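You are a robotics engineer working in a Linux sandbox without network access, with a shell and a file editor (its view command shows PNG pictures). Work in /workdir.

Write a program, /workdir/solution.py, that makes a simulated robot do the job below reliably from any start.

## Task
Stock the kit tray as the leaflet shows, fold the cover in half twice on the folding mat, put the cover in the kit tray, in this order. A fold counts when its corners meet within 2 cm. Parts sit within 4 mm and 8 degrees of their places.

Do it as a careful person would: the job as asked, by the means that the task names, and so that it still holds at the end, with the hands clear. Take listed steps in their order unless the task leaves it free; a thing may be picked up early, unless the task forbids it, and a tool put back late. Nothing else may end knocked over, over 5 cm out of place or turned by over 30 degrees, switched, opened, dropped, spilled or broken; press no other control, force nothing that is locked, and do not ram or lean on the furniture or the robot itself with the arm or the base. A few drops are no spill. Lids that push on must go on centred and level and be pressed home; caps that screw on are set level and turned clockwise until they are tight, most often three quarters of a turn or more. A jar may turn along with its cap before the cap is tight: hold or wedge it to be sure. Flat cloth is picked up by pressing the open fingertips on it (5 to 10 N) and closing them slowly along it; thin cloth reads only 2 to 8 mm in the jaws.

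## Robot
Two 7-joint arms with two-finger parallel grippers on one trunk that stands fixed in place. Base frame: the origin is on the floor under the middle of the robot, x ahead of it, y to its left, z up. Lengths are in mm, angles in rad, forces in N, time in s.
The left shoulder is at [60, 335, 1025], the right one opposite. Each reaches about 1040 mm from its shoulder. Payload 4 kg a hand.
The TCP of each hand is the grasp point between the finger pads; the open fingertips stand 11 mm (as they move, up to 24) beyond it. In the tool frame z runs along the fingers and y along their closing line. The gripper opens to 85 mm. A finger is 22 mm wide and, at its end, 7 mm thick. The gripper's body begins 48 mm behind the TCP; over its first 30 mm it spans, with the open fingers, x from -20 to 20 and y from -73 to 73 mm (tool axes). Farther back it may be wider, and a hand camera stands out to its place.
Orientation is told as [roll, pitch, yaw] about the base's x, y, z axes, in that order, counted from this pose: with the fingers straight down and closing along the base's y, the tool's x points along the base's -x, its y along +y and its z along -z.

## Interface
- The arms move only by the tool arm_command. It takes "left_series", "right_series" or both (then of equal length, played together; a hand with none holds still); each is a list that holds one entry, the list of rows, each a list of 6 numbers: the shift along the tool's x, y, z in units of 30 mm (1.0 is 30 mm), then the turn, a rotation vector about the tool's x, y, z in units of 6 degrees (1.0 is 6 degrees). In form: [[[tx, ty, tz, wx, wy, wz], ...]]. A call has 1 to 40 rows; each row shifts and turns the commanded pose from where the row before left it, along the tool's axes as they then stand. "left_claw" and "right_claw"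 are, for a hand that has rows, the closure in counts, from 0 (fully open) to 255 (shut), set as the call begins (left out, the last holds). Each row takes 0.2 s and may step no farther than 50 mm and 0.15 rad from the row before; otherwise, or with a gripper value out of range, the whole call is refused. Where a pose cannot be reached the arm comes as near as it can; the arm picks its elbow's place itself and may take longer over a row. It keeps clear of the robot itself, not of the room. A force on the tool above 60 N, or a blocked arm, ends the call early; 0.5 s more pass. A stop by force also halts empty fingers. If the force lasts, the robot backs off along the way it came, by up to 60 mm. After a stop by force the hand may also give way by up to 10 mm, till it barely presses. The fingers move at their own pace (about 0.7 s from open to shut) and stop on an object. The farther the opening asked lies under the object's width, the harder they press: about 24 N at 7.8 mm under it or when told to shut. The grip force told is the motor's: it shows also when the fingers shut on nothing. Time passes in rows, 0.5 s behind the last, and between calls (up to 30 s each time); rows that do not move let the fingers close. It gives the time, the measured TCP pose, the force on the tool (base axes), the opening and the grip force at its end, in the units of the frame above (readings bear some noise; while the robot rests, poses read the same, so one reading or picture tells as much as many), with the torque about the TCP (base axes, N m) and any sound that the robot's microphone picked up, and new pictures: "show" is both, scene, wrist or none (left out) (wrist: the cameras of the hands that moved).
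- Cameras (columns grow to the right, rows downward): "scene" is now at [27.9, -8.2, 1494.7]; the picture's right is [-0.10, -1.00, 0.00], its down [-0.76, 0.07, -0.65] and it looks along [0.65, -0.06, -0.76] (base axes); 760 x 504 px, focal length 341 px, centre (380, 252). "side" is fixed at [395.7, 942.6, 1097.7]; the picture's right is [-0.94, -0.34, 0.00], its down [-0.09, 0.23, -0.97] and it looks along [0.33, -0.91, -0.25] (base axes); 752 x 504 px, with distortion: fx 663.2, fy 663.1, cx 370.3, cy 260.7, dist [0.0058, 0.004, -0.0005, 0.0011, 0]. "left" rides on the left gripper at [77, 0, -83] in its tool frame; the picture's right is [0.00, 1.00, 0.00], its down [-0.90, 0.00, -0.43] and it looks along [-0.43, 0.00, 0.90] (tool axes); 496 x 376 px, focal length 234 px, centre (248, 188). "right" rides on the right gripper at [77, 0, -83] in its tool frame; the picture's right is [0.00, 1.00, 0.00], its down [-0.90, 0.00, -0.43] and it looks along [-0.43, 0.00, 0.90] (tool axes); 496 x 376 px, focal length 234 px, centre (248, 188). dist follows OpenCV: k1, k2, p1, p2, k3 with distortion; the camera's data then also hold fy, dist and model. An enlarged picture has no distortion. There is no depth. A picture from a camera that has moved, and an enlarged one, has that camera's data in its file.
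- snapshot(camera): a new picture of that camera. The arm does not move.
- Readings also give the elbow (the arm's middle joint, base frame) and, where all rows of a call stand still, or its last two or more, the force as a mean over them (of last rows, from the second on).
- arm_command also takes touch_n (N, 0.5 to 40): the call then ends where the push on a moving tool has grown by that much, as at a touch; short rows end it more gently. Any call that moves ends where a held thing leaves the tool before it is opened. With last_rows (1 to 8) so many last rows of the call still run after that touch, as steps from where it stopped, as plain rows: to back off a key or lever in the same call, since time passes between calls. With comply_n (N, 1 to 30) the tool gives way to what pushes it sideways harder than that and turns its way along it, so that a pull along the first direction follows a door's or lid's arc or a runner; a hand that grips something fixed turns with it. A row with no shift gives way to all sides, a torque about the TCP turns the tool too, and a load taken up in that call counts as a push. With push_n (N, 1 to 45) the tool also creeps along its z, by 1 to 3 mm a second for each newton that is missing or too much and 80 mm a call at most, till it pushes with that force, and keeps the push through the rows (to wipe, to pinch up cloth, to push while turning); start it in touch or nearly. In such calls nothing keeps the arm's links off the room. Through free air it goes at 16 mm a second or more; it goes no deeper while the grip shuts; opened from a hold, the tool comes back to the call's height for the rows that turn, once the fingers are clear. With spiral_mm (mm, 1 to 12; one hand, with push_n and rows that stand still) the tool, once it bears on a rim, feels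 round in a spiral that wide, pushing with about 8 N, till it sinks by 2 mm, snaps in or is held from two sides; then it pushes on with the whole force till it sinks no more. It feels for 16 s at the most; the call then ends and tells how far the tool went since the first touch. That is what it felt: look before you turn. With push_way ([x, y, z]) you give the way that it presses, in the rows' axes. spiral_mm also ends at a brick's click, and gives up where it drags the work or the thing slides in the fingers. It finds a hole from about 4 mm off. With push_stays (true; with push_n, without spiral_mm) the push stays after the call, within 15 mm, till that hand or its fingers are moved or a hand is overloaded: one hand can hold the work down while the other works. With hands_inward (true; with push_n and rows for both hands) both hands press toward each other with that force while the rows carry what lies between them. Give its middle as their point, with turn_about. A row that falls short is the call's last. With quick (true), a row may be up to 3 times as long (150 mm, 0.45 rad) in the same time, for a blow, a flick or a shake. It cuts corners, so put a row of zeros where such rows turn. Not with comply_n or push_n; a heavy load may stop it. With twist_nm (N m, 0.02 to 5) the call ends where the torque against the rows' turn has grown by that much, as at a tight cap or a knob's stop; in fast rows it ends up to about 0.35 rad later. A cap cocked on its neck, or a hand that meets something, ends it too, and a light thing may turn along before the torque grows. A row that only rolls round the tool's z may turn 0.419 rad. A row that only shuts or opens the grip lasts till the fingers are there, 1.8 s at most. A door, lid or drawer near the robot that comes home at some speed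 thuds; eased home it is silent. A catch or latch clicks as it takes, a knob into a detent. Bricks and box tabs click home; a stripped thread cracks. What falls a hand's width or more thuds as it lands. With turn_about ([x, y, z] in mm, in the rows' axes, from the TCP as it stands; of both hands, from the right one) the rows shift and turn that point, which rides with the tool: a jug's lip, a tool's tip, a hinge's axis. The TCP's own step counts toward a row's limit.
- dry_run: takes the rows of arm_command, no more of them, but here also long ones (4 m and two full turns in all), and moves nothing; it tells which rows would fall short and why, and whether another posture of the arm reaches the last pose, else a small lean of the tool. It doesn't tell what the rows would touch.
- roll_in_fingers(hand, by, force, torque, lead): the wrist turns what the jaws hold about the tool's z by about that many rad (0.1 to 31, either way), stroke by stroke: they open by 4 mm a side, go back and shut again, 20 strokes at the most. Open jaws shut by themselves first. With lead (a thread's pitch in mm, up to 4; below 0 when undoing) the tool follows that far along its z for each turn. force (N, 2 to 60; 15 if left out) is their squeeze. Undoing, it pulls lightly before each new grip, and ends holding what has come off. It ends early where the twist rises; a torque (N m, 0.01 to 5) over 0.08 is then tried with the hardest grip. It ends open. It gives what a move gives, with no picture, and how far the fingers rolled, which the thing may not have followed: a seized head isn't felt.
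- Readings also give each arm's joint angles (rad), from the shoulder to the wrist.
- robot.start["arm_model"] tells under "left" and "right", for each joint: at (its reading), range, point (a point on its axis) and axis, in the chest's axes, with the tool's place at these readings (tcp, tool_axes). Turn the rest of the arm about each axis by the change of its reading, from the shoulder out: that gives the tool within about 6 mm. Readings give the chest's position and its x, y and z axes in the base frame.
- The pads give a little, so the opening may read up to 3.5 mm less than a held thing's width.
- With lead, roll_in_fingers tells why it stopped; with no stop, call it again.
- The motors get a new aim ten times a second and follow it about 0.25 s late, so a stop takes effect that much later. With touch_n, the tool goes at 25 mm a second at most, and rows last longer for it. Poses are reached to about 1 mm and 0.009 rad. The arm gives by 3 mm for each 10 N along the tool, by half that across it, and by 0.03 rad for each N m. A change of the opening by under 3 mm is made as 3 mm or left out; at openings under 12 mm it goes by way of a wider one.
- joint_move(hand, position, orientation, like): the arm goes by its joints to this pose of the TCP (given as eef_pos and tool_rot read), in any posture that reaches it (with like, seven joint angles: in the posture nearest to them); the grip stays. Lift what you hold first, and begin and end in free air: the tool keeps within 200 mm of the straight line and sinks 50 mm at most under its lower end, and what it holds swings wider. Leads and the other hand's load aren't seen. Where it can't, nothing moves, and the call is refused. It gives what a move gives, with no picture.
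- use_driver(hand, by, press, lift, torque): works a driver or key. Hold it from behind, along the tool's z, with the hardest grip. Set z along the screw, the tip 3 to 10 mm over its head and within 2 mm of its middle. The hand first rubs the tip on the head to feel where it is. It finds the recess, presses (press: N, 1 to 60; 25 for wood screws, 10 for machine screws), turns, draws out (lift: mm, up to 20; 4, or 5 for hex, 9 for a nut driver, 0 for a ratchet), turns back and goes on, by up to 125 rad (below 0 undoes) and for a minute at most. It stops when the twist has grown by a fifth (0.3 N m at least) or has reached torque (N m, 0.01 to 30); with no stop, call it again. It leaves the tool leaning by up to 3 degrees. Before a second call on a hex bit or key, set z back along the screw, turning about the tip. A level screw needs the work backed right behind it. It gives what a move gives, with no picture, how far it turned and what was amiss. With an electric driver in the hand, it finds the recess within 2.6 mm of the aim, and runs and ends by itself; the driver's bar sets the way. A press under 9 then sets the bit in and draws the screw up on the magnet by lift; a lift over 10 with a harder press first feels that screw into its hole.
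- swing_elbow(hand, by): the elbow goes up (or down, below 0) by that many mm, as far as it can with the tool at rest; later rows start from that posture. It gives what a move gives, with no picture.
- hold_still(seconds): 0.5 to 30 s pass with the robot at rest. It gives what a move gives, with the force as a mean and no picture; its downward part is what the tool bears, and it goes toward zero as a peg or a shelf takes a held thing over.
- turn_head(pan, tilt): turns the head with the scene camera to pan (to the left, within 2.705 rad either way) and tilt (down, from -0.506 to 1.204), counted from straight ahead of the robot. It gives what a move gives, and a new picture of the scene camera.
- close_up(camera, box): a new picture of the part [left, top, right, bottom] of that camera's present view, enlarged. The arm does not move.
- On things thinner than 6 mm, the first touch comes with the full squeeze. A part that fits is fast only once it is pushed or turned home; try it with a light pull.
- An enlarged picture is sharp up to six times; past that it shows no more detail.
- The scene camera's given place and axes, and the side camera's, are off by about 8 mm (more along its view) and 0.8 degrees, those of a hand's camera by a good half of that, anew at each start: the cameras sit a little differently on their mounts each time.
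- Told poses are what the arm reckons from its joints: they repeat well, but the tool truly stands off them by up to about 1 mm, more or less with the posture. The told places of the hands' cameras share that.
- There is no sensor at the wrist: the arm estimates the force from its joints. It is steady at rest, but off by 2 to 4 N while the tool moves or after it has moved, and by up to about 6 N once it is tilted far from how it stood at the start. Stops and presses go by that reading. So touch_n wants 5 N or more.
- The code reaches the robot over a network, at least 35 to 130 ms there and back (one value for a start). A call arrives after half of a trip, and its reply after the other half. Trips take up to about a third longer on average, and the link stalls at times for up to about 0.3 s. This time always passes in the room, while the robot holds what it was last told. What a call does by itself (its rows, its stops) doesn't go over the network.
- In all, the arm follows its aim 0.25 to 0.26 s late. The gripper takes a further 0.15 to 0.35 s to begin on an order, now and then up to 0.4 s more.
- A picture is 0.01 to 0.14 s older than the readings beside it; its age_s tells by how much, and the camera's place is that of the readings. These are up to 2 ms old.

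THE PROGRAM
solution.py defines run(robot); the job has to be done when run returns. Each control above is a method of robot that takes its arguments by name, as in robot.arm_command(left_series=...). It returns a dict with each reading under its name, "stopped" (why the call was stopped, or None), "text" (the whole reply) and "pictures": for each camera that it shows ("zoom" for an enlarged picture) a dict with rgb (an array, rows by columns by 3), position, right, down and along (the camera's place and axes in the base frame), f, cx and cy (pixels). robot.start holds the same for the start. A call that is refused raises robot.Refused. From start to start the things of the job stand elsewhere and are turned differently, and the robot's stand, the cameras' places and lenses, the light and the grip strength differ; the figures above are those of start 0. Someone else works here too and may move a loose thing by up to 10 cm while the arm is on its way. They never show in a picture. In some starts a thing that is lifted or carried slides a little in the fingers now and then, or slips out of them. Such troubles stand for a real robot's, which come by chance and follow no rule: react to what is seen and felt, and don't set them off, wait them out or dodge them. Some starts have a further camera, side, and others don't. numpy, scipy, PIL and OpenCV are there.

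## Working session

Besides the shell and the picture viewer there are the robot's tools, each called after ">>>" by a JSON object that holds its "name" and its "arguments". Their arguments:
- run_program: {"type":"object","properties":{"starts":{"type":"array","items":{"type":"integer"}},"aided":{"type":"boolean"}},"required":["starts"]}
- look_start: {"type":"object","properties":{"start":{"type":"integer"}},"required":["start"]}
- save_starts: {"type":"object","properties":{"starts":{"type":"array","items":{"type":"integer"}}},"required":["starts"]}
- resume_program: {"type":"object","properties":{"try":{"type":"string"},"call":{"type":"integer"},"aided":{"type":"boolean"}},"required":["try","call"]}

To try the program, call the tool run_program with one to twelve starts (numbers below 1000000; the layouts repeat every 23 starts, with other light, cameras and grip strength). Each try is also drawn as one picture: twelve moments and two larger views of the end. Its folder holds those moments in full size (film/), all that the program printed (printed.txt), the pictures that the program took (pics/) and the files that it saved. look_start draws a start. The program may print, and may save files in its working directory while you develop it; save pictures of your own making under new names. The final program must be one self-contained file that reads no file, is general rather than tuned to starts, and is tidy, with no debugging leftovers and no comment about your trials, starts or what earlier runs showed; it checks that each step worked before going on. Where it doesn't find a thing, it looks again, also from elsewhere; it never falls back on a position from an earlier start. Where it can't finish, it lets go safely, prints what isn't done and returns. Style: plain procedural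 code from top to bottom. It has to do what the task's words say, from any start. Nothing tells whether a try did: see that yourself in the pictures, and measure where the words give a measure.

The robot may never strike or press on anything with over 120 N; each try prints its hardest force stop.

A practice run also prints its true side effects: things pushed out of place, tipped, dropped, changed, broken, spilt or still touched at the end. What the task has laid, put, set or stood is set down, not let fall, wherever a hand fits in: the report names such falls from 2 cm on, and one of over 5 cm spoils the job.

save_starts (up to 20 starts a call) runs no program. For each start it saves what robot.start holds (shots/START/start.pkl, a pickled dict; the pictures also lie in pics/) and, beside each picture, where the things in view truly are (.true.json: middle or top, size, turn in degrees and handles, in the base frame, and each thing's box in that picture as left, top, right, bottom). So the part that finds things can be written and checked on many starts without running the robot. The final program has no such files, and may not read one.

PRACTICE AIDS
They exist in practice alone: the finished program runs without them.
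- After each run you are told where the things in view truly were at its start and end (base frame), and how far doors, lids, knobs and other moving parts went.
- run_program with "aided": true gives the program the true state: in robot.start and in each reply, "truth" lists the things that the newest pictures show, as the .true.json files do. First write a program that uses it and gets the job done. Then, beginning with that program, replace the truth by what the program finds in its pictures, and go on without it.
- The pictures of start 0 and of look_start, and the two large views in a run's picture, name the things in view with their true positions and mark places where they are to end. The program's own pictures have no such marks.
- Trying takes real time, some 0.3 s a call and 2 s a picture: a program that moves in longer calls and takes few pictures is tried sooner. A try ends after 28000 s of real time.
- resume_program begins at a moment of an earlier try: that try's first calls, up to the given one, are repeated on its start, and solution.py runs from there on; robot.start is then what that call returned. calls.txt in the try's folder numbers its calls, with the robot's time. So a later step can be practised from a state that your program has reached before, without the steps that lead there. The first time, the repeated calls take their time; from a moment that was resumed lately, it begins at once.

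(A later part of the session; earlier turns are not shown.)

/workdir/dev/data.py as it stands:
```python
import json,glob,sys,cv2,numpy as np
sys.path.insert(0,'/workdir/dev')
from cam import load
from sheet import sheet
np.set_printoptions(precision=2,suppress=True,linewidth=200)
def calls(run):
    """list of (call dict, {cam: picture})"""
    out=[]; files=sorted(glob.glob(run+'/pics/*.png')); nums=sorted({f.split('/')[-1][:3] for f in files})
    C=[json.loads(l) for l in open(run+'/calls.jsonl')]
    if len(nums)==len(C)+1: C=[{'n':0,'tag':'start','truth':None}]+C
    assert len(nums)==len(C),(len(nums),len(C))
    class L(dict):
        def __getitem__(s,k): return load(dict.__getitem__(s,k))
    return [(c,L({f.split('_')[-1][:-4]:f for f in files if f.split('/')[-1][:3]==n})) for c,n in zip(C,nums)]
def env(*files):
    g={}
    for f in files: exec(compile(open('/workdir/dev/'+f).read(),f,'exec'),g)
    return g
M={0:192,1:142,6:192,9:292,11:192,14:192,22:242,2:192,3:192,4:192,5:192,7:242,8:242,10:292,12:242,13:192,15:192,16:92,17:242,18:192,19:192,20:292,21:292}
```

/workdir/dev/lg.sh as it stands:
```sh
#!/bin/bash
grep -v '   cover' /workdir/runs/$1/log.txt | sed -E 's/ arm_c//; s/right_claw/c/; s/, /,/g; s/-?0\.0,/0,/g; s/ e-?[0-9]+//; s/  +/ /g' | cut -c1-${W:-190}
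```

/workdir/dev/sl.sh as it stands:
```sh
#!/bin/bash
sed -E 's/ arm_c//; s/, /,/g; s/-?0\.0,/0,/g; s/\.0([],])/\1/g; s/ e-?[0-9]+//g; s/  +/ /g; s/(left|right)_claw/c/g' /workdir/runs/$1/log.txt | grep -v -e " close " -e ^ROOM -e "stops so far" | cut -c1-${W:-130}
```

```bash
cd /workdir; for s in 63 64 66 68 69 70 71 85; do echo "== $s"; grep -E "^C (delta|flat|strip|packet|tidy)" runs/047_start$s/log.txt | sed -E 's/^C //; s/, /,/g' | cut -c1-170; done
```

```text
== 63
flat #417 36.1 35.6 [[858,15,743],[850,411,750],[507,429,750],[505,13,742]] [343,353,396,416,526,542]
strip #435 35.6 36.3 [[479,32,731],[487,436,732],[474,449,735],[477,33,732]] [2,18,403,404,416,417]
packet #460 36.3 36.3 [[683,216,745],[684,209,746],[672,198,757],[682,218,743]] [3,7,9,19,24,26]
delta pinned w36.3 682,218 1,-2,2 2,-9,3 -10,-20,14 gap 26
delta stroke 0 gain 0.0 w36.3 682,218 1,-2,2 2,-8,3 -10,-19,14 gap 26
delta stroke 1 gain 0.5 w36.3 682,218 1,-2,1 2,-5,3 -8,-11,14 gap 20
delta stroke 2 gain 3.5 w36.3 682,218 1,1,1 3,2,2 -8,-2,13 gap 16
delta tidy w36.3 682,218 1,1,1 2,0,3 -6,-2,16 gap 17
tidy #474 36.1 36.3 [[683,219,744],[684,218,746],[676,216,759],[682,218,743]] [1,2,3,15,16,17]
delta pinched w4.4 682,218 1,1,1 2,-1,3 -6,-4,18 gap 19
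delta unpinned w4.4 682,217 1,1,1 2,-1,3 -6,-3,18 gap 19
delta lifted w4.4 682,217 1,0,2 2,-2,3 -5,-6,18 gap 20
delta in w4.0 723,-194 -1,-3,1 1,-7,3 -4,-7,18 gap 20
delta end w85.1 723,-194 -1,-3,1 1,-6,3 -4,-7,18 gap 20
== 64
flat #452 36.3 36.3 [[854,-37,748],[869,367,756],[522,391,743],[510,-15,754]] [344,348,404,406,524,541]
strip #470 35.7 36.9 [[481,-18,733],[484,397,725],[473,400,732],[477,-6,752]] [13,22,403,406,415,418]
packet #498 36.3 36.3 [[731,162,747],[727,159,747],[724,157,748],[722,147,743]] [3,5,8,11,13,17]
delta pinned w36.3 722,147 9,15,4 5,12,4 2,10,5 gap 18
delta stroke 0 gain -0.5 w36.3 722,147 9,15,5 5,12,5 2,11,7 gap 18
delta stroke 1 gain 1.5 w36.3 722,147 10,17,6 6,15,6 4,16,8 gap 21
delta stroke 2 gain 8.0 w36.3 722,149 10,22,5 6,21,6 5,21,8 gap 25
delta tidy w36.3 722,148 9,21,3 5,20,4 4,18,5 gap 23
tidy #512 36.0 36.3 [[731,169,746],[727,168,747],[726,166,748],[722,148,743]] [2,4,6,19,21,23]
delta pinched w1.5 722,148 9,21,4 6,19,4 4,16,10 gap 23
delta unpinned w1.5 722,148 9,20,3 6,16,3 55,2,25 gap 60
delta lifted w1.5 722,148 9,20,3 6,16,3 55,2,25 gap 60
delta in w1.5 737,-417 4,16,3 1,12,3 21,-2,15 gap 28
delta end w85.2 737,-417 4,17,3 1,13,3 21,1,11 gap 25
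== 66
flat #382 36.5 36.5 [[521,424,743],[534,23,750],[874,11,754],[868,418,756]] [340,347,401,407,517,543]
strip #400 36.5 36.5 [[472,498,739],[489,101,753],[485,76,740],[483,493,727]] [17,28,392,397,417,422]
packet #428 36.0 36.5 [[640,261,751],[639,253,743],[648,269,748],[643,263,747]] [5,7,11,11,11,19]
delta pinned w36.5 639,253 9,16,5 4,10,4 1,8,8 gap 19
delta stroke 0 gain -1.5 w36.5 639,253 9,15,9 5,11,11 3,10,14 gap 20
delta stroke 1 gain 4.5 w36.5 639,255 10,19,6 7,16,6 4,15,11 gap 22
delta tidy w36.5 639,255 10,18,4 7,15,4 4,14,7 gap 21
tidy #440 36.0 36.5 [[643,269,750],[639,255,743],[649,273,747],[646,270,747]] [4,4,7,16,17,20]
delta pinched w2.0 639,255 10,18,7 7,15,7 5,13,11 gap 22
delta unpinned w2.0 639,255 10,19,4 7,16,4 5,5,6 gap 22
delta lifted w2.0 639,255 10,19,4 8,16,4 5,5,6 gap 22
delta in w2.0 720,-176 7,15,6 6,13,7 1,-3,6 gap 19
delta end w85.3 720,-177 7,16,5 6,14,6 1,-2,6 gap 19
== 68
flat #547 36.4 36.4 [[523,0,744],[524,417,743],[864,415,757],[868,4,757]] [340,345,411,417,537,537]
strip #565 35.6 36.4 [[471,22,741],[479,437,726],[485,443,724],[483,26,725]] [8,20,411,415,417,421]
packet #590 36.0 36.4 [[672,219,746],[657,196,743],[664,215,744],[701,217,749]] [9,20,27,29,37,49]
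delta pinned w36.4 672,219 29,-2,3 -8,-4,-1 -16,-22,-3 gap 50
delta stroke 0 gain 0.5 w36.4 672,219 30,0,5 -7,-1,3 -15,-18,0 gap 49
delta stroke 1 gain 4.5 w36.4 672,219 32,5,4 -6,5,3 -15,-11,-1 gap 50
delta tidy w36.4 672,219 31,4,5 -5,5,0 -13,-13,0 gap 47
tidy #602 36.0 36.4 [[672,219,743],[659,206,743],[667,224,743],[703,223,748]] [7,18,19,31,36,47]
delta pinched w3.2 672,219 32,4,5 -5,4,4 -14,-14,0 gap 50
delta unpinned w3.2 672,217 32,6,4 -5,6,0 17,-36,6 gap 48
delta lifted w3.2 674,213 32,5,5 -5,6,0 16,-36,6 gap 47
delta in w3.2 738,-227 31,9,3 -5,5,0 18,-23,9 gap 37
delta end w85.2 738,-227 32,9,3 -5,5,0 18,-23,8 gap 37
== 69
flat #255 35.9 35.9 [[870,366,745],[867,-25,763],[522,-53,743],[521,363,748]] [346,349,391,416,520,544]
strip #273 36.5 36.5 [[476,403,732],[476,-11,733],[470,-16,737],[475,399,746]] [8,14,410,414,415,419]
packet #299 35.9 36.5 [[687,161,753],[697,166,747],[694,168,743],[680,138,754]] [5,12,14,24,33,34]
delta pinned w36.5 694,168 3,-2,3 -6,-9,13 -13,-30,12 gap 35
delta stroke 0 gain 0.5 w36.5 694,168 3,-1,2 -6,-8,13 -11,-26,13 gap 31
delta stroke 1 gain 1.5 w36.5 694,168 3,2,1 -5,-1,12 -11,-19,13 gap 28
delta stroke 2 gain 9.5 w36.5 694,168 3,9,0 -6,8,9 -11,-12,13 gap 28
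delta tidy w36.5 694,168 3,8,0 -7,7,8 -12,-17,11 gap 31
tidy #313 35.9 36.5 [[687,175,751],[697,176,743],[694,168,743],[682,151,754]] [8,12,12,23,24,31]
delta pinched w3.2 695,167 4,8,7 -5,6,15 -12,-18,14 gap 31
delta unpinned w2.5 694,159 2,10,0 -8,9,7 -14,-15,10 gap 31
delta lifted w2.1 693,157 3,10,0 -7,9,7 -13,-15,10 gap 31
delta in w2.1 726,-243 0,11,4 -9,10,9 -16,-23,9 gap 38
delta end w85.1 726,-243 0,11,4 -9,10,9 -16,-23,9 gap 38
== 70
flat #633 36.4 35.6 [[865,-85,750],[861,309,759],[520,331,743],[526,-76,753]] [339,342,394,407,510,540]
strip #651 36.4 36.0 [[469,-64,723],[481,347,735],[478,342,734],[495,-61,753]] [5,39,403,406,408,411]
packet #677 36.4 36.4 [[702,115,743],[703,111,745],[688,90,743],[717,115,743]] [4,14,15,25,28,38]
delta pinned w36.4 716,116 -15,-1,0 -15,-5,2 -30,-25,2 gap 39
delta stroke 0 gain 0.5 w36.4 716,117 -15,-2,3 -15,-5,4 -31,-24,2 gap 39
delta stroke 1 gain 4.0 w36.4 717,120 -16,-1,2 -15,-2,4 -31,-21,1 gap 37
delta tidy w36.4 717,119 -15,-1,0 -14,-2,2 -30,-20,0 gap 36
tidy #689 36.0 36.4 [[702,118,743],[703,117,745],[687,99,743],[717,119,743]] [2,14,15,24,24,36]
delta pinched w2.0 718,119 -16,-1,4 -16,-3,6 -32,-22,6 gap 39
delta unpinned w2.0 717,118 -14,-1,0 -14,-2,2 -29,-21,0 gap 36
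delta lifted w2.0 718,118 -15,-1,0 -14,-1,2 -30,-20,0 gap 36
delta in w2.0 772,-264 -12,3,0 -12,2,2 -28,-18,1 gap 33
delta end w85.2 772,-264 -12,3,0 -12,2,2 -27,-18,1 gap 32
== 71
flat #220 36.0 36.4 [[867,365,756],[861,-37,759],[522,-43,743],[523,371,743]] [339,344,402,414,530,534]
strip #238 36.4 36.0 [[485,398,727],[484,-15,739],[476,-20,740],[478,393,731]] [9,9,408,413,413,418]
packet #263 36.4 36.4 [[679,155,750],[683,152,748],[686,161,743],[671,136,743]] [5,10,11,20,21,29]
delta pinned w36.4 686,161 -3,-9,5 -7,-6,7 -16,-25,1 gap 30
delta stroke 0 gain 0.5 w36.4 686,161 -3,-9,6 -6,-5,9 -17,-21,4 gap 27
delta stroke 1 gain 1.0 w36.4 686,161 -3,-8,4 -5,2,8 -16,-14,4 gap 22
delta stroke 2 gain 6.5 w36.4 686,161 -4,-2,5 -5,9,10 -16,-6,5 gap 19
delta tidy w36.4 686,161 -4,-2,4 -5,8,6 -14,-9,0 gap 20
tidy #277 36.0 36.4 [[681,169,749],[682,159,747],[686,161,743],[672,152,743]] [6,10,11,12,16,20]
delta pinched w5.9 686,161 -4,-3,5 -4,7,10 -16,-10,5 gap 21
delta unpinned w5.9 686,160 -4,-2,4 -5,9,6 -14,-9,0 gap 21
delta lifted w1.6 684,157 -3,-1,4 -4,9,6 -13,-14,1 gap 25
delta in w1.6 719,-254 -4,-2,4 -8,7,7 -16,-17,0 gap 26
delta end w85.1 719,-254 -4,-2,4 -8,7,7 -16,-17,0 gap 26
== 85
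flat #394 36.4 36.4 [[522,271,743],[531,-143,743],[866,-142,757],[866,265,759]] [335,344,407,414,528,537]
strip #412 36.4 36.0 [[481,299,728],[477,-113,741],[483,-117,725],[485,300,727]] [4,17,412,413,416,417]
packet #437 36.4 36.4 [[696,49,744],[710,60,748],[708,62,750],[699,58,746]] [3,9,10,11,18,18]
delta pinned w36.4 710,60 -1,2,2 -12,-2,-1 -16,-11,-2 gap 20
delta stroke 0 gain 0.5 w36.4 710,60 -2,1,2 -12,-2,0 -16,-6,0 gap 17
delta stroke 1 gain 1.5 w36.4 709,61 -1,1,5 -12,-1,3 -14,-2,5 gap 15
delta stroke 2 gain 8.0 w36.4 709,68 0,2,5 -11,0,4 -14,-1,6 gap 15
delta tidy w36.4 710,68 -1,2,2 -11,-1,-3 -12,-5,-2 gap 14
tidy #451 36.0 36.4 [[698,63,744],[710,68,746],[709,70,748],[699,67,743]] [3,4,11,11,13,13]
delta pinched w6.4 710,67 -1,2,2 -11,0,-1 -15,-5,4 gap 16
delta unpinned w6.4 710,67 -1,2,2 -11,-1,-2 -12,-6,-1 gap 14
delta lifted w2.8 709,63 -1,2,2 -11,0,-2 -12,-5,-1 gap 13
delta in w2.4 725,-348 -3,2,3 -12,0,-1 -13,-6,-1 gap 14
delta end w84.8 725,-348 -3,2,2 -12,0,-1 -13,-6,-1 gap 14
```

```bash
cd /workdir; python - <<'E'
import json
L=[json.loads(l) for l in open('runs/047_start85/calls.jsonl')]
for l in L[-3:]:
    for t in l['truth'] or []:
        if t['name']=='cover': print(t)
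E
cat dev/t_fold.py
```

```text
{'name': 'cover', 'centre': [786.0, -33.0, 746.0], 'corners': [[886.0, 55.0, 743.0], [699.0, 67.0, 743.0], [698.0, -132.0, 755.0], [874.0, -128.0, 750.0]], 'top_z': 768.0, 'own_corners': [[698.0, 63.0, 744.0], [710.0, 68.0, 746.0], [709.0, 70.0, 748.0], [699.0, 67.0, 743.0]], 'lies_open': 0.25}
{'name': 'cover', 'centre': [786.0, -33.0, 746.0], 'corners': [[886.0, 55.0, 743.0], [699.0, 67.0, 743.0], [698.0, -132.0, 755.0], [874.0, -128.0, 750.0]], 'top_z': 768.0, 'own_corners': [[698.0, 63.0, 744.0], [710.0, 68.0, 746.0], [709.0, 70.0, 748.0], [699.0, 67.0, 743.0]], 'lies_open': 0.25}
{'name': 'cover', 'centre': [806.0, -443.0, 748.0], 'corners': [[896.0, -344.0, 745.0], [713.0, -348.0, 747.0], [738.0, -551.0, 755.0], [889.0, -546.0, 755.0]], 'top_z': 768.0, 'own_corners': [[712.0, -354.0, 747.0], [725.0, -348.0, 748.0], [722.0, -346.0, 750.0], [713.0, -348.0, 747.0]], 'lies_open': 0.25}
import sys,glob,re,numpy as np
def pts(l): return np.array(eval(re.search(r'\[\[.*?\]\]',l).group(0)),float)
for pat in sys.argv[1:]:
  for d in sorted(glob.glob('/workdir/runs/%s*'%pat)):
    try: L=open(d+'/log.txt').read().split('\n')
    except OSError: continue
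    n=0
    for l in L:
        if l.startswith('== spread'): n+=1
        if l.startswith('C flat'):
            o=pts(l); c=o.mean(0)
            idx=[int(np.argmax((o-c)[:,:2]@w)) for w in ((-1,-1),(1,-1),(1,1),(-1,1))]  # NR FR FL NL
            o=o[idx]; ref=np.array([(-174,-207),(174,-207),(174,207),(-174,207)])
            q=o[:,:2]-c[:2]; a=np.arctan2((ref[:,0]*q[:,1]-ref[:,1]*q[:,0]).sum(),(ref*q).sum())
            e=q@np.array([[np.cos(a),-np.sin(a)],[np.sin(a),np.cos(a)]])-ref
            print('\n'+d[14:].replace('_start','/'),'n%d'%(n-1),'flat',' '.join('%d,%d,%d'%(*r,z-743) for r,z in zip(e,o[:,2])),end=''); n=0
        f=lambda v:'%d,%d,%d'%tuple(v)
        if l.startswith('C strip'):
            o=pts(l)[idx]; print(' | strip R',f(o[1]-o[0]),'L',f(o[2]-o[3]),end='')
        if l.startswith(('C packet','C end')):
            o=pts(l)[idx]; print(' |',l[2:5],' '.join(f(p-o[0]) for p in o[1:]),'gap %d'%np.linalg.norm(o[:,None]-o,axis=-1).max(),end='')
print()
```

```bash
cd /workdir/dev; cat t_pick.py; cat t_crop.py; ls ../runs/047_start69/pics | tail -30 | tr '\n' ' '
```

```text
# usage: t_pick.py cols scale run:n:cam ...
from data import *
F=[];L=[];cache={}
for a in sys.argv[3:]:
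    r,ns,cam=a.split(':')
    if r not in cache: cache[r]={c['n']:(c,p) for c,p in calls('/workdir/runs/'+r)}
    lo,hi=(map(int,ns.split('-')) if '-' in ns else (int(ns),int(ns)))
    for n in range(lo,hi+1):
        if n in cache[r]:
            c,p=cache[r][n]
            for k in p:
                if k[0] in cam: F.append(dict.__getitem__(p,k)); L.append('%s #%d %s %s'%(r[9:],n,k[0],c['tag']))
F=[cv2.imread(f) for f in F]; F=[cv2.resize(f,(500,int(500*f.shape[0]/f.shape[1])),interpolation=cv2.INTER_AREA) for f in F]
print(len(F)); sheet(F,'/tmp/a.png',int(sys.argv[1]),float(sys.argv[2]),labels=L)
# usage: t_crop.py cols size run:n ...  crops the yellow region of the zoom/first picture of that call
from data import *
F=[];L=[];cache={}
for a in sys.argv[3:]:
    r,n=a.split(':')
    if r not in cache: cache[r]={c['n']:(c,p) for c,p in calls('/workdir/runs/'+r)}
    c,p=cache[r][int(n)]; k=list(p)[0]
    im=cv2.imread(dict.__getitem__(p,k)); f=im.astype(float)
    y=((f[...,2]-f[...,0])/(f[...,2]+f[...,0]+10)>0.2)&((f[...,1]-f[...,0])/(f[...,1]+f[...,0]+10)>0.14)
    n_,lab,st,_=cv2.connectedComponentsWithStats(np.uint8(y)); x0,y0,w,h=st[1+np.argmax(st[1:,4]),:4]
    im=im[max(y0-15,0):y0+h+15,max(x0-15,0):x0+w+15]; s=int(sys.argv[2])
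    F.append(cv2.resize(im,(s,int(s*0.75)),interpolation=cv2.INTER_CUBIC)); L.append(a)
sheet(F,'/tmp/a.png',int(sys.argv[1]),1.0,labels=L)
293_right.json 293_right.png 308_zoom.json 308_zoom.png 309_zoom.json 309_zoom.png 310_zoom.json 310_zoom.png 312_left.json 312_left.png 338_zoom.json 338_zoom.png 339_zoom.json 339_zoom.png 342_left.json 342_left.png 344_left.json 344_left.png 346_left.json 346_left.png 348_left.json 348_left.png 353_zoom.json 353_zoom.png 354_zoom.json 354_zoom.png 356_right.json 356_right.png 371_right.json 371_right.png 
```

```bash
cd /workdir/dev; python t_crop.py 4 400 047_start69:255 047_start69:273 047_start69:299 047_start69:313 047_start70:633 047_start70:651 047_start70:677 047_start70:689 047_start68:547 047_start68:565 047_start68:590 047_start68:602 047_start71:220 047_start71:238 047_start71:263 047_start71:277
```

```text
(no output)
```

View /tmp/a.png

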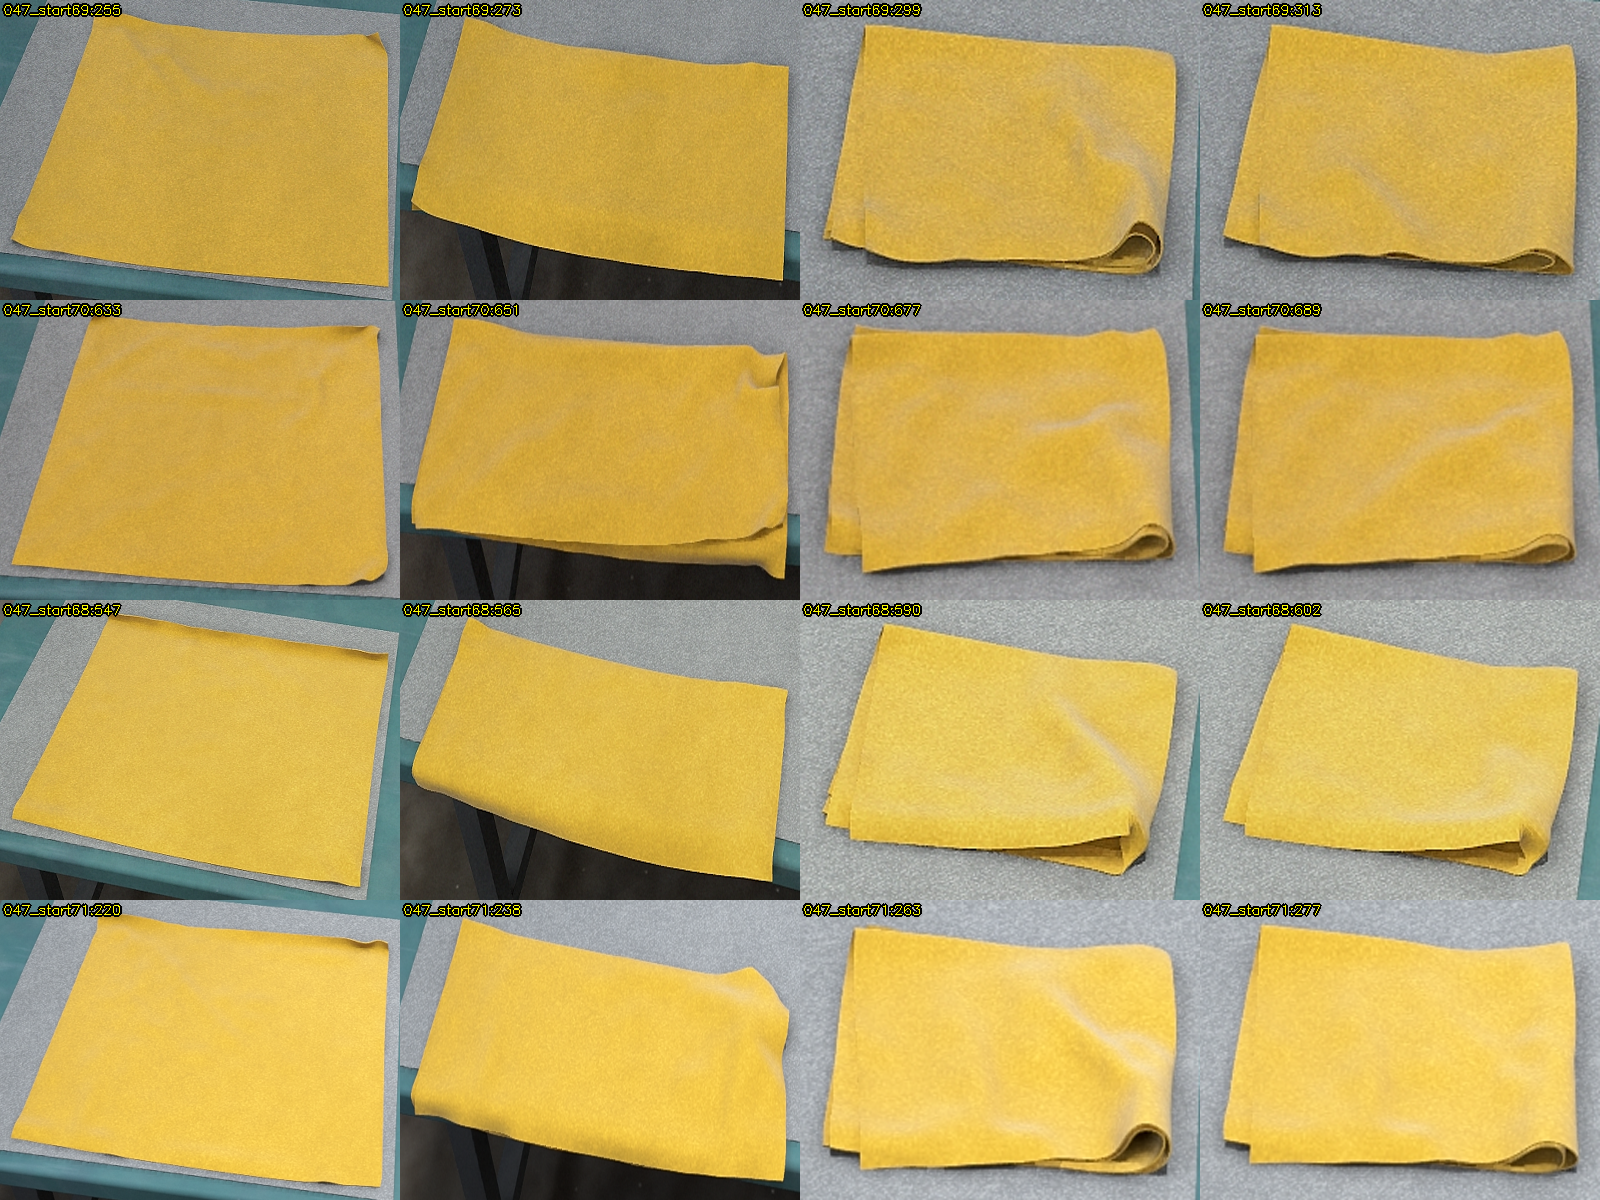

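```bash
cd /workdir; python dev/t_fold.py 032 036 038 | cut -c1-190; diff <(sed -n '/^def second_fold/,/^def packet_frame/p' dev/fold.py) <(sed -n '/^def second_fold/,/^def [a-r]/p' runs/038_start29/solution.py 2>/dev/null) | head -40; ls runs/038_start29
```

```text
12,13c12,13
<     far += (crease - 26, offs[1] + 2.7)
<     if not (clamp_overhang(robot, near[1] + offs[0] - 0.5) and pinch_flat(robot, "left", pinch_pose("left", far, along))):
---
>     far += (crease - P['inset'], offs[1] + P['left'])
>     if not (clamp_overhang(robot, near[1] + offs[0] + P['right']) and pinch_flat(robot, "left", pinch_pose("left", far, along))):
14a15
>     C(robot, 'gripped')
16c17,18
<     (x, y, _), half, quarter = (left + right) / 2, (left - right)[0] / 2, np.pi / 2
---
>     (x, y, _), half, quarter = (left + right) / 2, (left - right)[0] / 2 - P['slack'], np.pi / 2
>     LOG('C', left, right)
22c24
<             pose = np.r_[vec(x, y) - half * heading(way), mat_top() + height + 2, way - quarter - roll, 1.25 * heading(way)]
---
>             pose = np.r_[vec(x, y) - half * heading(way), mat_top() + height + P['up'], way - quarter - roll, 1.25 * heading(way)]
26,27c28,29
<     edge, lane, high, roll = room["edge"], min(room["mat"][1] + 90, 290), length / 2 + 14, 1.45
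<     goal = room["tray"][0] + 9 - 0.3 * max(room["mat"][1] - 170, 0)
---
>     edge, lane, high, roll = room["edge"], min(room["mat"][1] + 90, 290), length / 2 + 14, P['roll']
>     goal = local_to_base(room["tray"], (BAY - 20, 0))[0] - 11
31,34c33,36
<                       (edge - 52, lane, 70, quarter, 0), step=25)
<             and carry((edge + 23, lane, 35, quarter, roll / 2), (edge + 83, lane, 16, quarter, roll), bend[0])
<             and carry(*bend[1:])
<             and carry((goal, room["mat"][1] - 218, 14, 0, roll))):
---
>                       (edge - 52, lane, 70, quarter, 0), step=25) and C(robot, 'front')
>             and carry((edge + 23, lane, 35, quarter, roll / 2), (edge + 83, lane, 16, quarter, roll), bend[0]) and C(robot, 'on')
>             and carry(*bend[1:]) and C(robot, 'turned')
>             and carry((goal, room["mat"][1] - 205, 14, 0, roll))):
35a38
>     C(robot, 'laid')
43c46
< def packet_frame(corners):
---
> def gather_fold(robot, corners):
calls.jsonl
calls.txt
film
film.png
log.txt
pics
printed.txt
solution.pyTraceback (most recent call last):
  File "/workdir/dev/t_fold.py", line 19, in <module>
    o=pts(l)[idx]; print(' | strip R',f(o[1]-o[0]),'L',f(o[2]-o[3]),end='')
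             ^^^
NameError: name 'idx' is not defined. Did you mean: 'id'?
```

```bash
cd /workdir; cat > dev/t_stage.py <<'E'
import sys,glob,re,numpy as np
def pts(l): return np.array(eval(re.search(r'\[\[.*?\]\]',l).group(0)),float)
for pat in sys.argv[1:]:
  for d in sorted(glob.glob('/workdir/runs/%s*'%pat)):
    try: L=open(d+'/log.txt').read().split('\n')
    except OSError: continue
    idx=None
    for l in L:
        if l.startswith('C flat'):
            o=pts(l); c=o.mean(0)
            idx=[int(np.argmax((o-c)[:,:2]@w)) for w in ((-1,-1),(1,-1),(1,1),(-1,1))]
            print('\n'+d[14:].replace('_start','/'),end=' ')
        m=re.match(r'C (strip|gripped|front|on|turned|laid|packet) ',l)
        if m and idx:
            o=pts(l)[idx]; k=m.group(1)
            # 'out' = direction in which the left half's free end points; 'side' = toward the crease
            if k in('strip','gripped'): outL,outR,side=np.array([0,1,0]),np.array([0,-1,0]),np.array([1,0,0])
            elif k=='front': outL=outR=np.array([0,0,-1]); side=np.array([0,1,0])
            elif k=='on': outL=outR=np.array([-.3,0,-.95]); side=np.array([0,1,0])
            elif k=='turned': outL=outR=np.array([-.5,.87,0]); side=np.array([.87,.5,0])
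            else: outL=outR=np.array([0,1,0]); side=np.array([1,0,0])
            dl=o[2]-o[3]; dr=o[1]-o[0]
            print('|%s R%d,%d L%d,%d'%(k[:2],dr@outR,dr@side,dl@outL,dl@side),end=' ')
            if k in('front','packet'): print('FL-FR %d,%d'%((o[2]-o[1])@outL,(o[2]-o[1])@side),end=' ')
print()
E
python dev/t_stage.py 038 036
```

```text
038/27 |st R3,4 L-11,4 |gr R7,1 L-4,1 |fr R18,4 L-1,8 FL-FR -4,10 |on R1,4 L3,9 |tu R3,5 L-5,7 |la R5,4 L1,10 |pa R5,3 L0,10 FL-FR -9,8 
038/28 |st R-3,2 L11,2 |gr R-1,-1 L11,-3 |fr R-3,3 L15,-4 FL-FR 18,13 |on R-2,-1 L9,0 |tu R-2,-2 L13,6 |la R-9,-3 L15,0 |pa R-8,-3 L15,0 FL-FR 15,7 
038/29 |st R-4,2 L8,4 |gr R0,-2 L11,1 |fr R1,0 L20,1 FL-FR 16,8 |on R-2,0 L10,9 |tu R-2,0 L19,19 |la R-1,0 L28,7 |pa R-1,1 L27,7 FL-FR 9,-2 
038/32 |st R2,6 L-4,11 |gr R4,4 L0,4 |fr R13,8 L1,11 FL-FR 0,5 |on R0,8 L1,4 |tu R1,9 L-1,2 |la R3,7 L0,3 |pa R3,7 L1,3 FL-FR 1,-1 
038/34 |st R4,4 L-6,1 |gr R6,1 L-2,-5 |fr R10,4 L-4,0 FL-FR 10,15 |on R0,1 L1,2 |tu R0,0 L-1,0 |la R-1,1 L-1,1 |pa R-1,1 L-1,1 FL-FR 8,10 
038/39 |st R14,10 L-5,1 |gr R15,1 L0,0 |fr R11,-1 L-3,11 FL-FR 11,18 |on R-10,-1 L0,3 |tu R2,2 L-1,2 |la R1,0 L-1,3 |pa R1,1 L-1,3 FL-FR 9,13 
038/43 |st R-7,14 L14,0 |gr R-4,4 L17,-7 |fr R-3,13 L24,-2 FL-FR 18,-1 |on R-13,2 L14,-1 |tu R-6,0 L29,13 |la R-5,2 L31,0 |pa R-5,4 L31,0 FL-FR 11,6 
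038/47 |st R10,12 L1,2 |gr R11,-2 L2,2 |fr R11,10 L7,2 FL-FR 16,1 |on R-6,0 L0,3 |tu R0,0 L2,5 |la R0,0 L10,5 |pa R0,0 L10,4 FL-FR 6,-4 
036/26 |st R-4,14 L10,-2 
036/26 |st R-9,11 L11,3 
036/29 |st R-9,10 L5,14 |gr R-9,9 L8,-1 |fr R-6,7 L10,3 FL-FR 25,11 |on R-3,1 L9,5 |tu R-4,0 L13,11 |la R-4,2 L18,4 |pa R-4,2 L18,4 FL-FR 16,7 
036/30 |st R3,6 L-5,1 |gr R6,3 L-1,-4 |fr R15,7 L0,10 FL-FR -1,10 |on R5,9 L5,4 |tu R8,15 L0,2 |la R14,9 L1,2 |pa R14,9 L1,3 FL-FR -2,0 
036/34 |st R-17,0 L2,13 |gr R-13,-5 L7,10 |fr R-5,4 L12,6 FL-FR 15,-16 |on R-8,4 L14,12 |tu R-12,-1 L8,17 |la R-11,4 L16,11 |pa R-11,4 L16,11 FL-FR 10,-13 
036/47 |st R-1,11 L8,3 |gr R1,4 L10,-2 |fr R0,16 L10,2 FL-FR 15,-3 |on R-3,0 L16,0 |tu R-4,-1 L10,4 |la R-5,1 L12,-1 |pa R-5,1 L12,-1 FL-FR 18,7 
```

```bash
cd /workdir; for s in 64 68; do W=150 dev/sl.sh 047_start$s | sed -n '/^== stow 0/,$p' | grep -v "cover \[" | head -32; done
```

```text
== stow 0
#513 798.2 15 c=147 |r [813.7,-34,860.7] r[0,0.52,-1.92] F[-2.4,-0.8,0.3] w36.3
C along [815.31 -38.26] 1.56 [ 0. 40.]
#515 802.5 17 c=255 |l [747.3,121.6,797.3] r[0.02,0,-1.58] F[-0.9,0.4,-0.8] w0.0
#516 804.7 8 push_n=5.2 push_stays=True |l [748,121.1,778.7] r[0.02,0,-1.58] F[-1.9,-0.8,0.2] w0.0
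#517 805.8 2 |r [813.2,-34.2,809.9] r[0,0.52,-1.93] F[-0.9,-2.8,0.2] w36.3
#518 807.6 6 touch_n=7 |r [813.2,-34.1,780.9] r[0,0.53,-1.93] F[-0.6,-0.5,0.4] w36.3
#519 809.5 7 push_n=8.4 |r [814.5,-34,770.3] r[0,0.53,-1.93] F[-1.4,-2.1,6.2] w36.9
#520 811.5 4 push_n=8.4 c=255 |r [814.4,-32.1,770.6] r[0,0.53,-1.93] F[-3.7,-2.4,8.4] w1.5
C delta pinched w1.5 722,148 9,21,4 6,19,4 4,16,10 gap 23
#521 812.9 4 push_n=5.2 push_stays=True |l [748,125.7,771.1] r[0.02,-0.01,-1.59] F[-0.9,-3.9,4.1] w0.0
#522 814.6 6 |l [746.3,128.9,884.8] r[0.05,-0.01,-1.58] F[-1.1,-1.1,-0.1] w0.0
C delta unpinned w1.5 722,148 9,20,3 6,16,3 55,2,25 gap 60
#523 815.6 2 |r [813.2,-34.3,773.8] r[-0.01,0.52,-1.93] F[-1.1,-1.3,-1.2] w1.5
C delta lifted w1.5 722,148 9,20,3 6,16,3 55,2,25 gap 60
#524 824.2 40 |r [857.7,-560.7,782.7] r[0.38,0.03,-1.92] F[-0.8,-1.8,-0.8] w1.5
#525 825.0 1 |r [858.2,-569.4,781.5] r[0.38,0.03,-1.92] F[-1,-1.6,0] w1.5
C delta in w1.5 737,-417 4,16,3 1,12,3 21,-2,15 gap 28
#526 826.6 3 c=177 |r [858.2,-569.5,781.4] r[0.38,0.03,-1.92] F[-0.7,-3,-0.1] w26.4
#527 827.9 4 |r [833.6,-568.3,892.9] r[0.38,0.03,-1.92] F[-0.3,0.6,-0.5] w26.4
#528 830.7 11 c=0 |r [706.1,-421.3,1072.4] r[0,0.29,-2.93] F[-1.6,-1.3,-0.9] w85.2
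C delta end w85.2 737,-417 4,17,3 1,13,3 21,1,11 gap 25
C end #529 0.0 85.2 [[741,-400,748],[738,-404,748],[758,-416,756],[737,-417,745]] [5,13,17,23,24,24]
C bay -18.47463378552409
C quad [[784,-614],[934,-577],[913,-369],[732,-402]] [-20.03 2.7 10.2 11.45] ragged 11.6
== stow 0
#603 937.2 18 c=147 |r [752.3,15.3,858.2] r[0,0.51,-1.58] F[0.8,0.6,2.2] w36.4
C along [751.91 11.68] 1.56 [-4.5 40. ]
#605 941.7 15 c=255 |l [684,181.6,794.5] r[0,0,-1.58] F[0.3,0,1] w0.0
#606 943.9 8 push_n=7.0 push_stays=True |l [684.3,181.3,780.9] r[0,0,-1.58] F[-0.3,1.1,2.2] w0.0
#607 945.6 2 |r [751.6,11.7,807.9] r[0,0.52,-1.58] F[-0.8,-0.1,0.3] w36.4
#608 947.6 6 touch_n=7 |r [751.3,10.1,779.5] r[0,0.52,-1.58] F[-0.3,0.3,0.7] w36.4
#609 949.6 7 push_n=8.7 |r [752.3,10.5,767.7] r[0,0.52,-1.58] F[-1.6,-1.1,7.8] w37.2
#610 952.6 4 push_n=8.7 c=255 |r [753.5,12.1,769.9] r[0,0.53,-1.58] F[1.4,1.3,9] w3.2
C delta pinched w3.2 672,219 32,4,5 -5,4,4 -14,-14,0 gap 50
#611 954.0 4 push_n=7.0 push_stays=True |l [684.7,185.4,769.4] r[0,0,-1.58] F[-0.9,-2.6,5.5] w0.0
#612 956.0 6 |l [684.1,187.6,884.5] r[0,0,-1.58] F[-0.2,0.7,-0.5] w0.0
C delta unpinned w3.2 672,217 32,6,4 -5,6,0 17,-36,6 gap 48
#613 957.1 2 |r [752,10.4,774.8] r[0,0.52,-1.59] F[0.9,0.9,0.5] w3.2
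C delta lifted w3.2 674,213 32,5,5 -5,6,0 16,-36,6 gap 47
#614 964.4 33 |r [817.8,-410.1,782] r[0.14,0,-1.58] F[0.8,0.3,1.2] w3.2
C delta in w3.2 738,-227 31,9,3 -5,5,0 18,-23,9 gap 37
#615 966.0 3 c=177 |r [817.8,-410.5,780.6] r[0.14,-0.01,-1.58] F[1,-1.5,0.6] w26.0
#616 967.5 4 |r [792.4,-410.9,891.1] r[0.14,-0.01,-1.58] F[-0.4,-0.6,-0.2] w26.0
#617 970.9 14 c=0 |r [661.2,-256.6,1071.5] r[0,0.3,-2.95] F[0,-0.8,-0.4] w85.2
C delta end w85.2 738,-227 32,9,3 -5,5,0 18,-23,8 gap 37
C end #618 0.0 85.2 [[738,-227,745],[756,-250,753],[733,-222,745],[770,-218,748]] [7,30,33,35,37,37]
C bay 3.913086105292095
C quad [[788,-419],[902,-439],[914,-219],[726,-215]] [-58.64 12.49 14.25 5.98] ragged 30.6
```

```bash
cd /workdir; cat dev/mkr.py dev/x20.py; grep -E "^C (flat|strip|packet)" runs/038_start43/log.txt runs/038_start29/log.txt runs/038_start28/log.txt | cut -c1-140; grep -c . runs/038_start43/calls.txt
```

```text
# usage: mkr.py RUN expfile  -> solution.py for resume_program, with the room of that run
import sys,pickle,re,subprocess,numpy as np
run,exp=sys.argv[1:3]
line=[l for l in open('/workdir/runs/%s/log.txt'%run) if l.startswith('ROOM')][-1][5:]
am=pickle.load(open('/workdir/shots/0/start.pkl','rb'))['arm_model']
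def plain(v):
    if isinstance(v,dict): return {k:plain(x) for k,x in v.items()}
    return np.asarray(v).tolist()
src=''.join(open('/workdir/dev/'+f).read() for f in 'head.py motion.py dbg.py vision.py survey.py stock.py rescue.py cloth.py fold.py'.split())
src+='''

def resumed(robot):
    array = np.array
    robot = Spy(robot); note(robot.start)
    room.update(%s); room['arm_model'] = %r
    LOG('ROOM', {k: v for k, v in room.items() if k not in ('arm_model', 'scene')})
    stay(robot, HANDS, 1)
    room['scene'] = snap(robot, 'scene')
    return robot
'''%(line.strip(),plain(am))
src+=open('/workdir/dev/'+exp).read()
open('/workdir/solution.py','w').write(src); compile(src,'s','exec')


def run(robot):
    robot = resumed(robot)
    outline = see_cover(robot); _D['idx'] = IDX; DELTA('start')
    tidy_packet(robot, corners_of(outline))
    outline = see_cover(robot); C(robot, 'tidy')
    print(stow_cover(robot, corners_of(outline)))
IDX = [1, 2, 3, 0]
runs/038_start43/log.txt:C flat #176 36.0 36.4 [[886, 412, 744], [871, 21, 757], [528, 12, 745], [547, 417, 754]] [339, 343, 391, 405, 511, 
runs/038_start43/log.txt:C strip #194 35.6 35.6 [[476, 497, 733], [485, 87, 727], [471, 80, 741], [476, 483, 748]] [20, 21, 396, 403, 410, 4
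runs/038_start43/log.txt:C packet #223 36.4 36.8 [[696, 271, 753], [690, 260, 756], [686, 265, 743], [696, 240, 759]] [12, 14, 15, 21, 31, 3
runs/038_start29/log.txt:C flat #117 36.4 35.6 [[869, 365, 757], [874, -43, 743], [518, -46, 751], [523, 367, 748]] [346, 356, 408, 413, 539
runs/038_start29/log.txt:C strip #135 36.0 36.4 [[479, 404, 733], [476, -13, 733], [474, -17, 736], [475, 396, 737]] [5, 9, 409, 413, 417, 4
runs/038_start29/log.txt:C packet #166 36.0 36.4 [[690, 171, 746], [692, 162, 745], [691, 163, 743], [683, 144, 749]] [2, 8, 9, 20, 21, 28]
runs/038_start28/log.txt:C flat #80 35.9 35.9 [[866, 366, 756], [874, -38, 743], [521, -51, 743], [525, 362, 743]] [341, 353, 404, 413, 530,
runs/038_start28/log.txt:C strip #98 36.5 36.5 [[480, 404, 731], [478, -14, 732], [476, -17, 733], [478, 393, 738]] [3, 13, 407, 410, 418, 4
runs/038_start28/log.txt:C packet #128 35.9 36.5 [[695, 176, 743], [688, 161, 744], [691, 169, 743], [695, 161, 748]] [8, 8, 8, 10, 15, 16]
278
```

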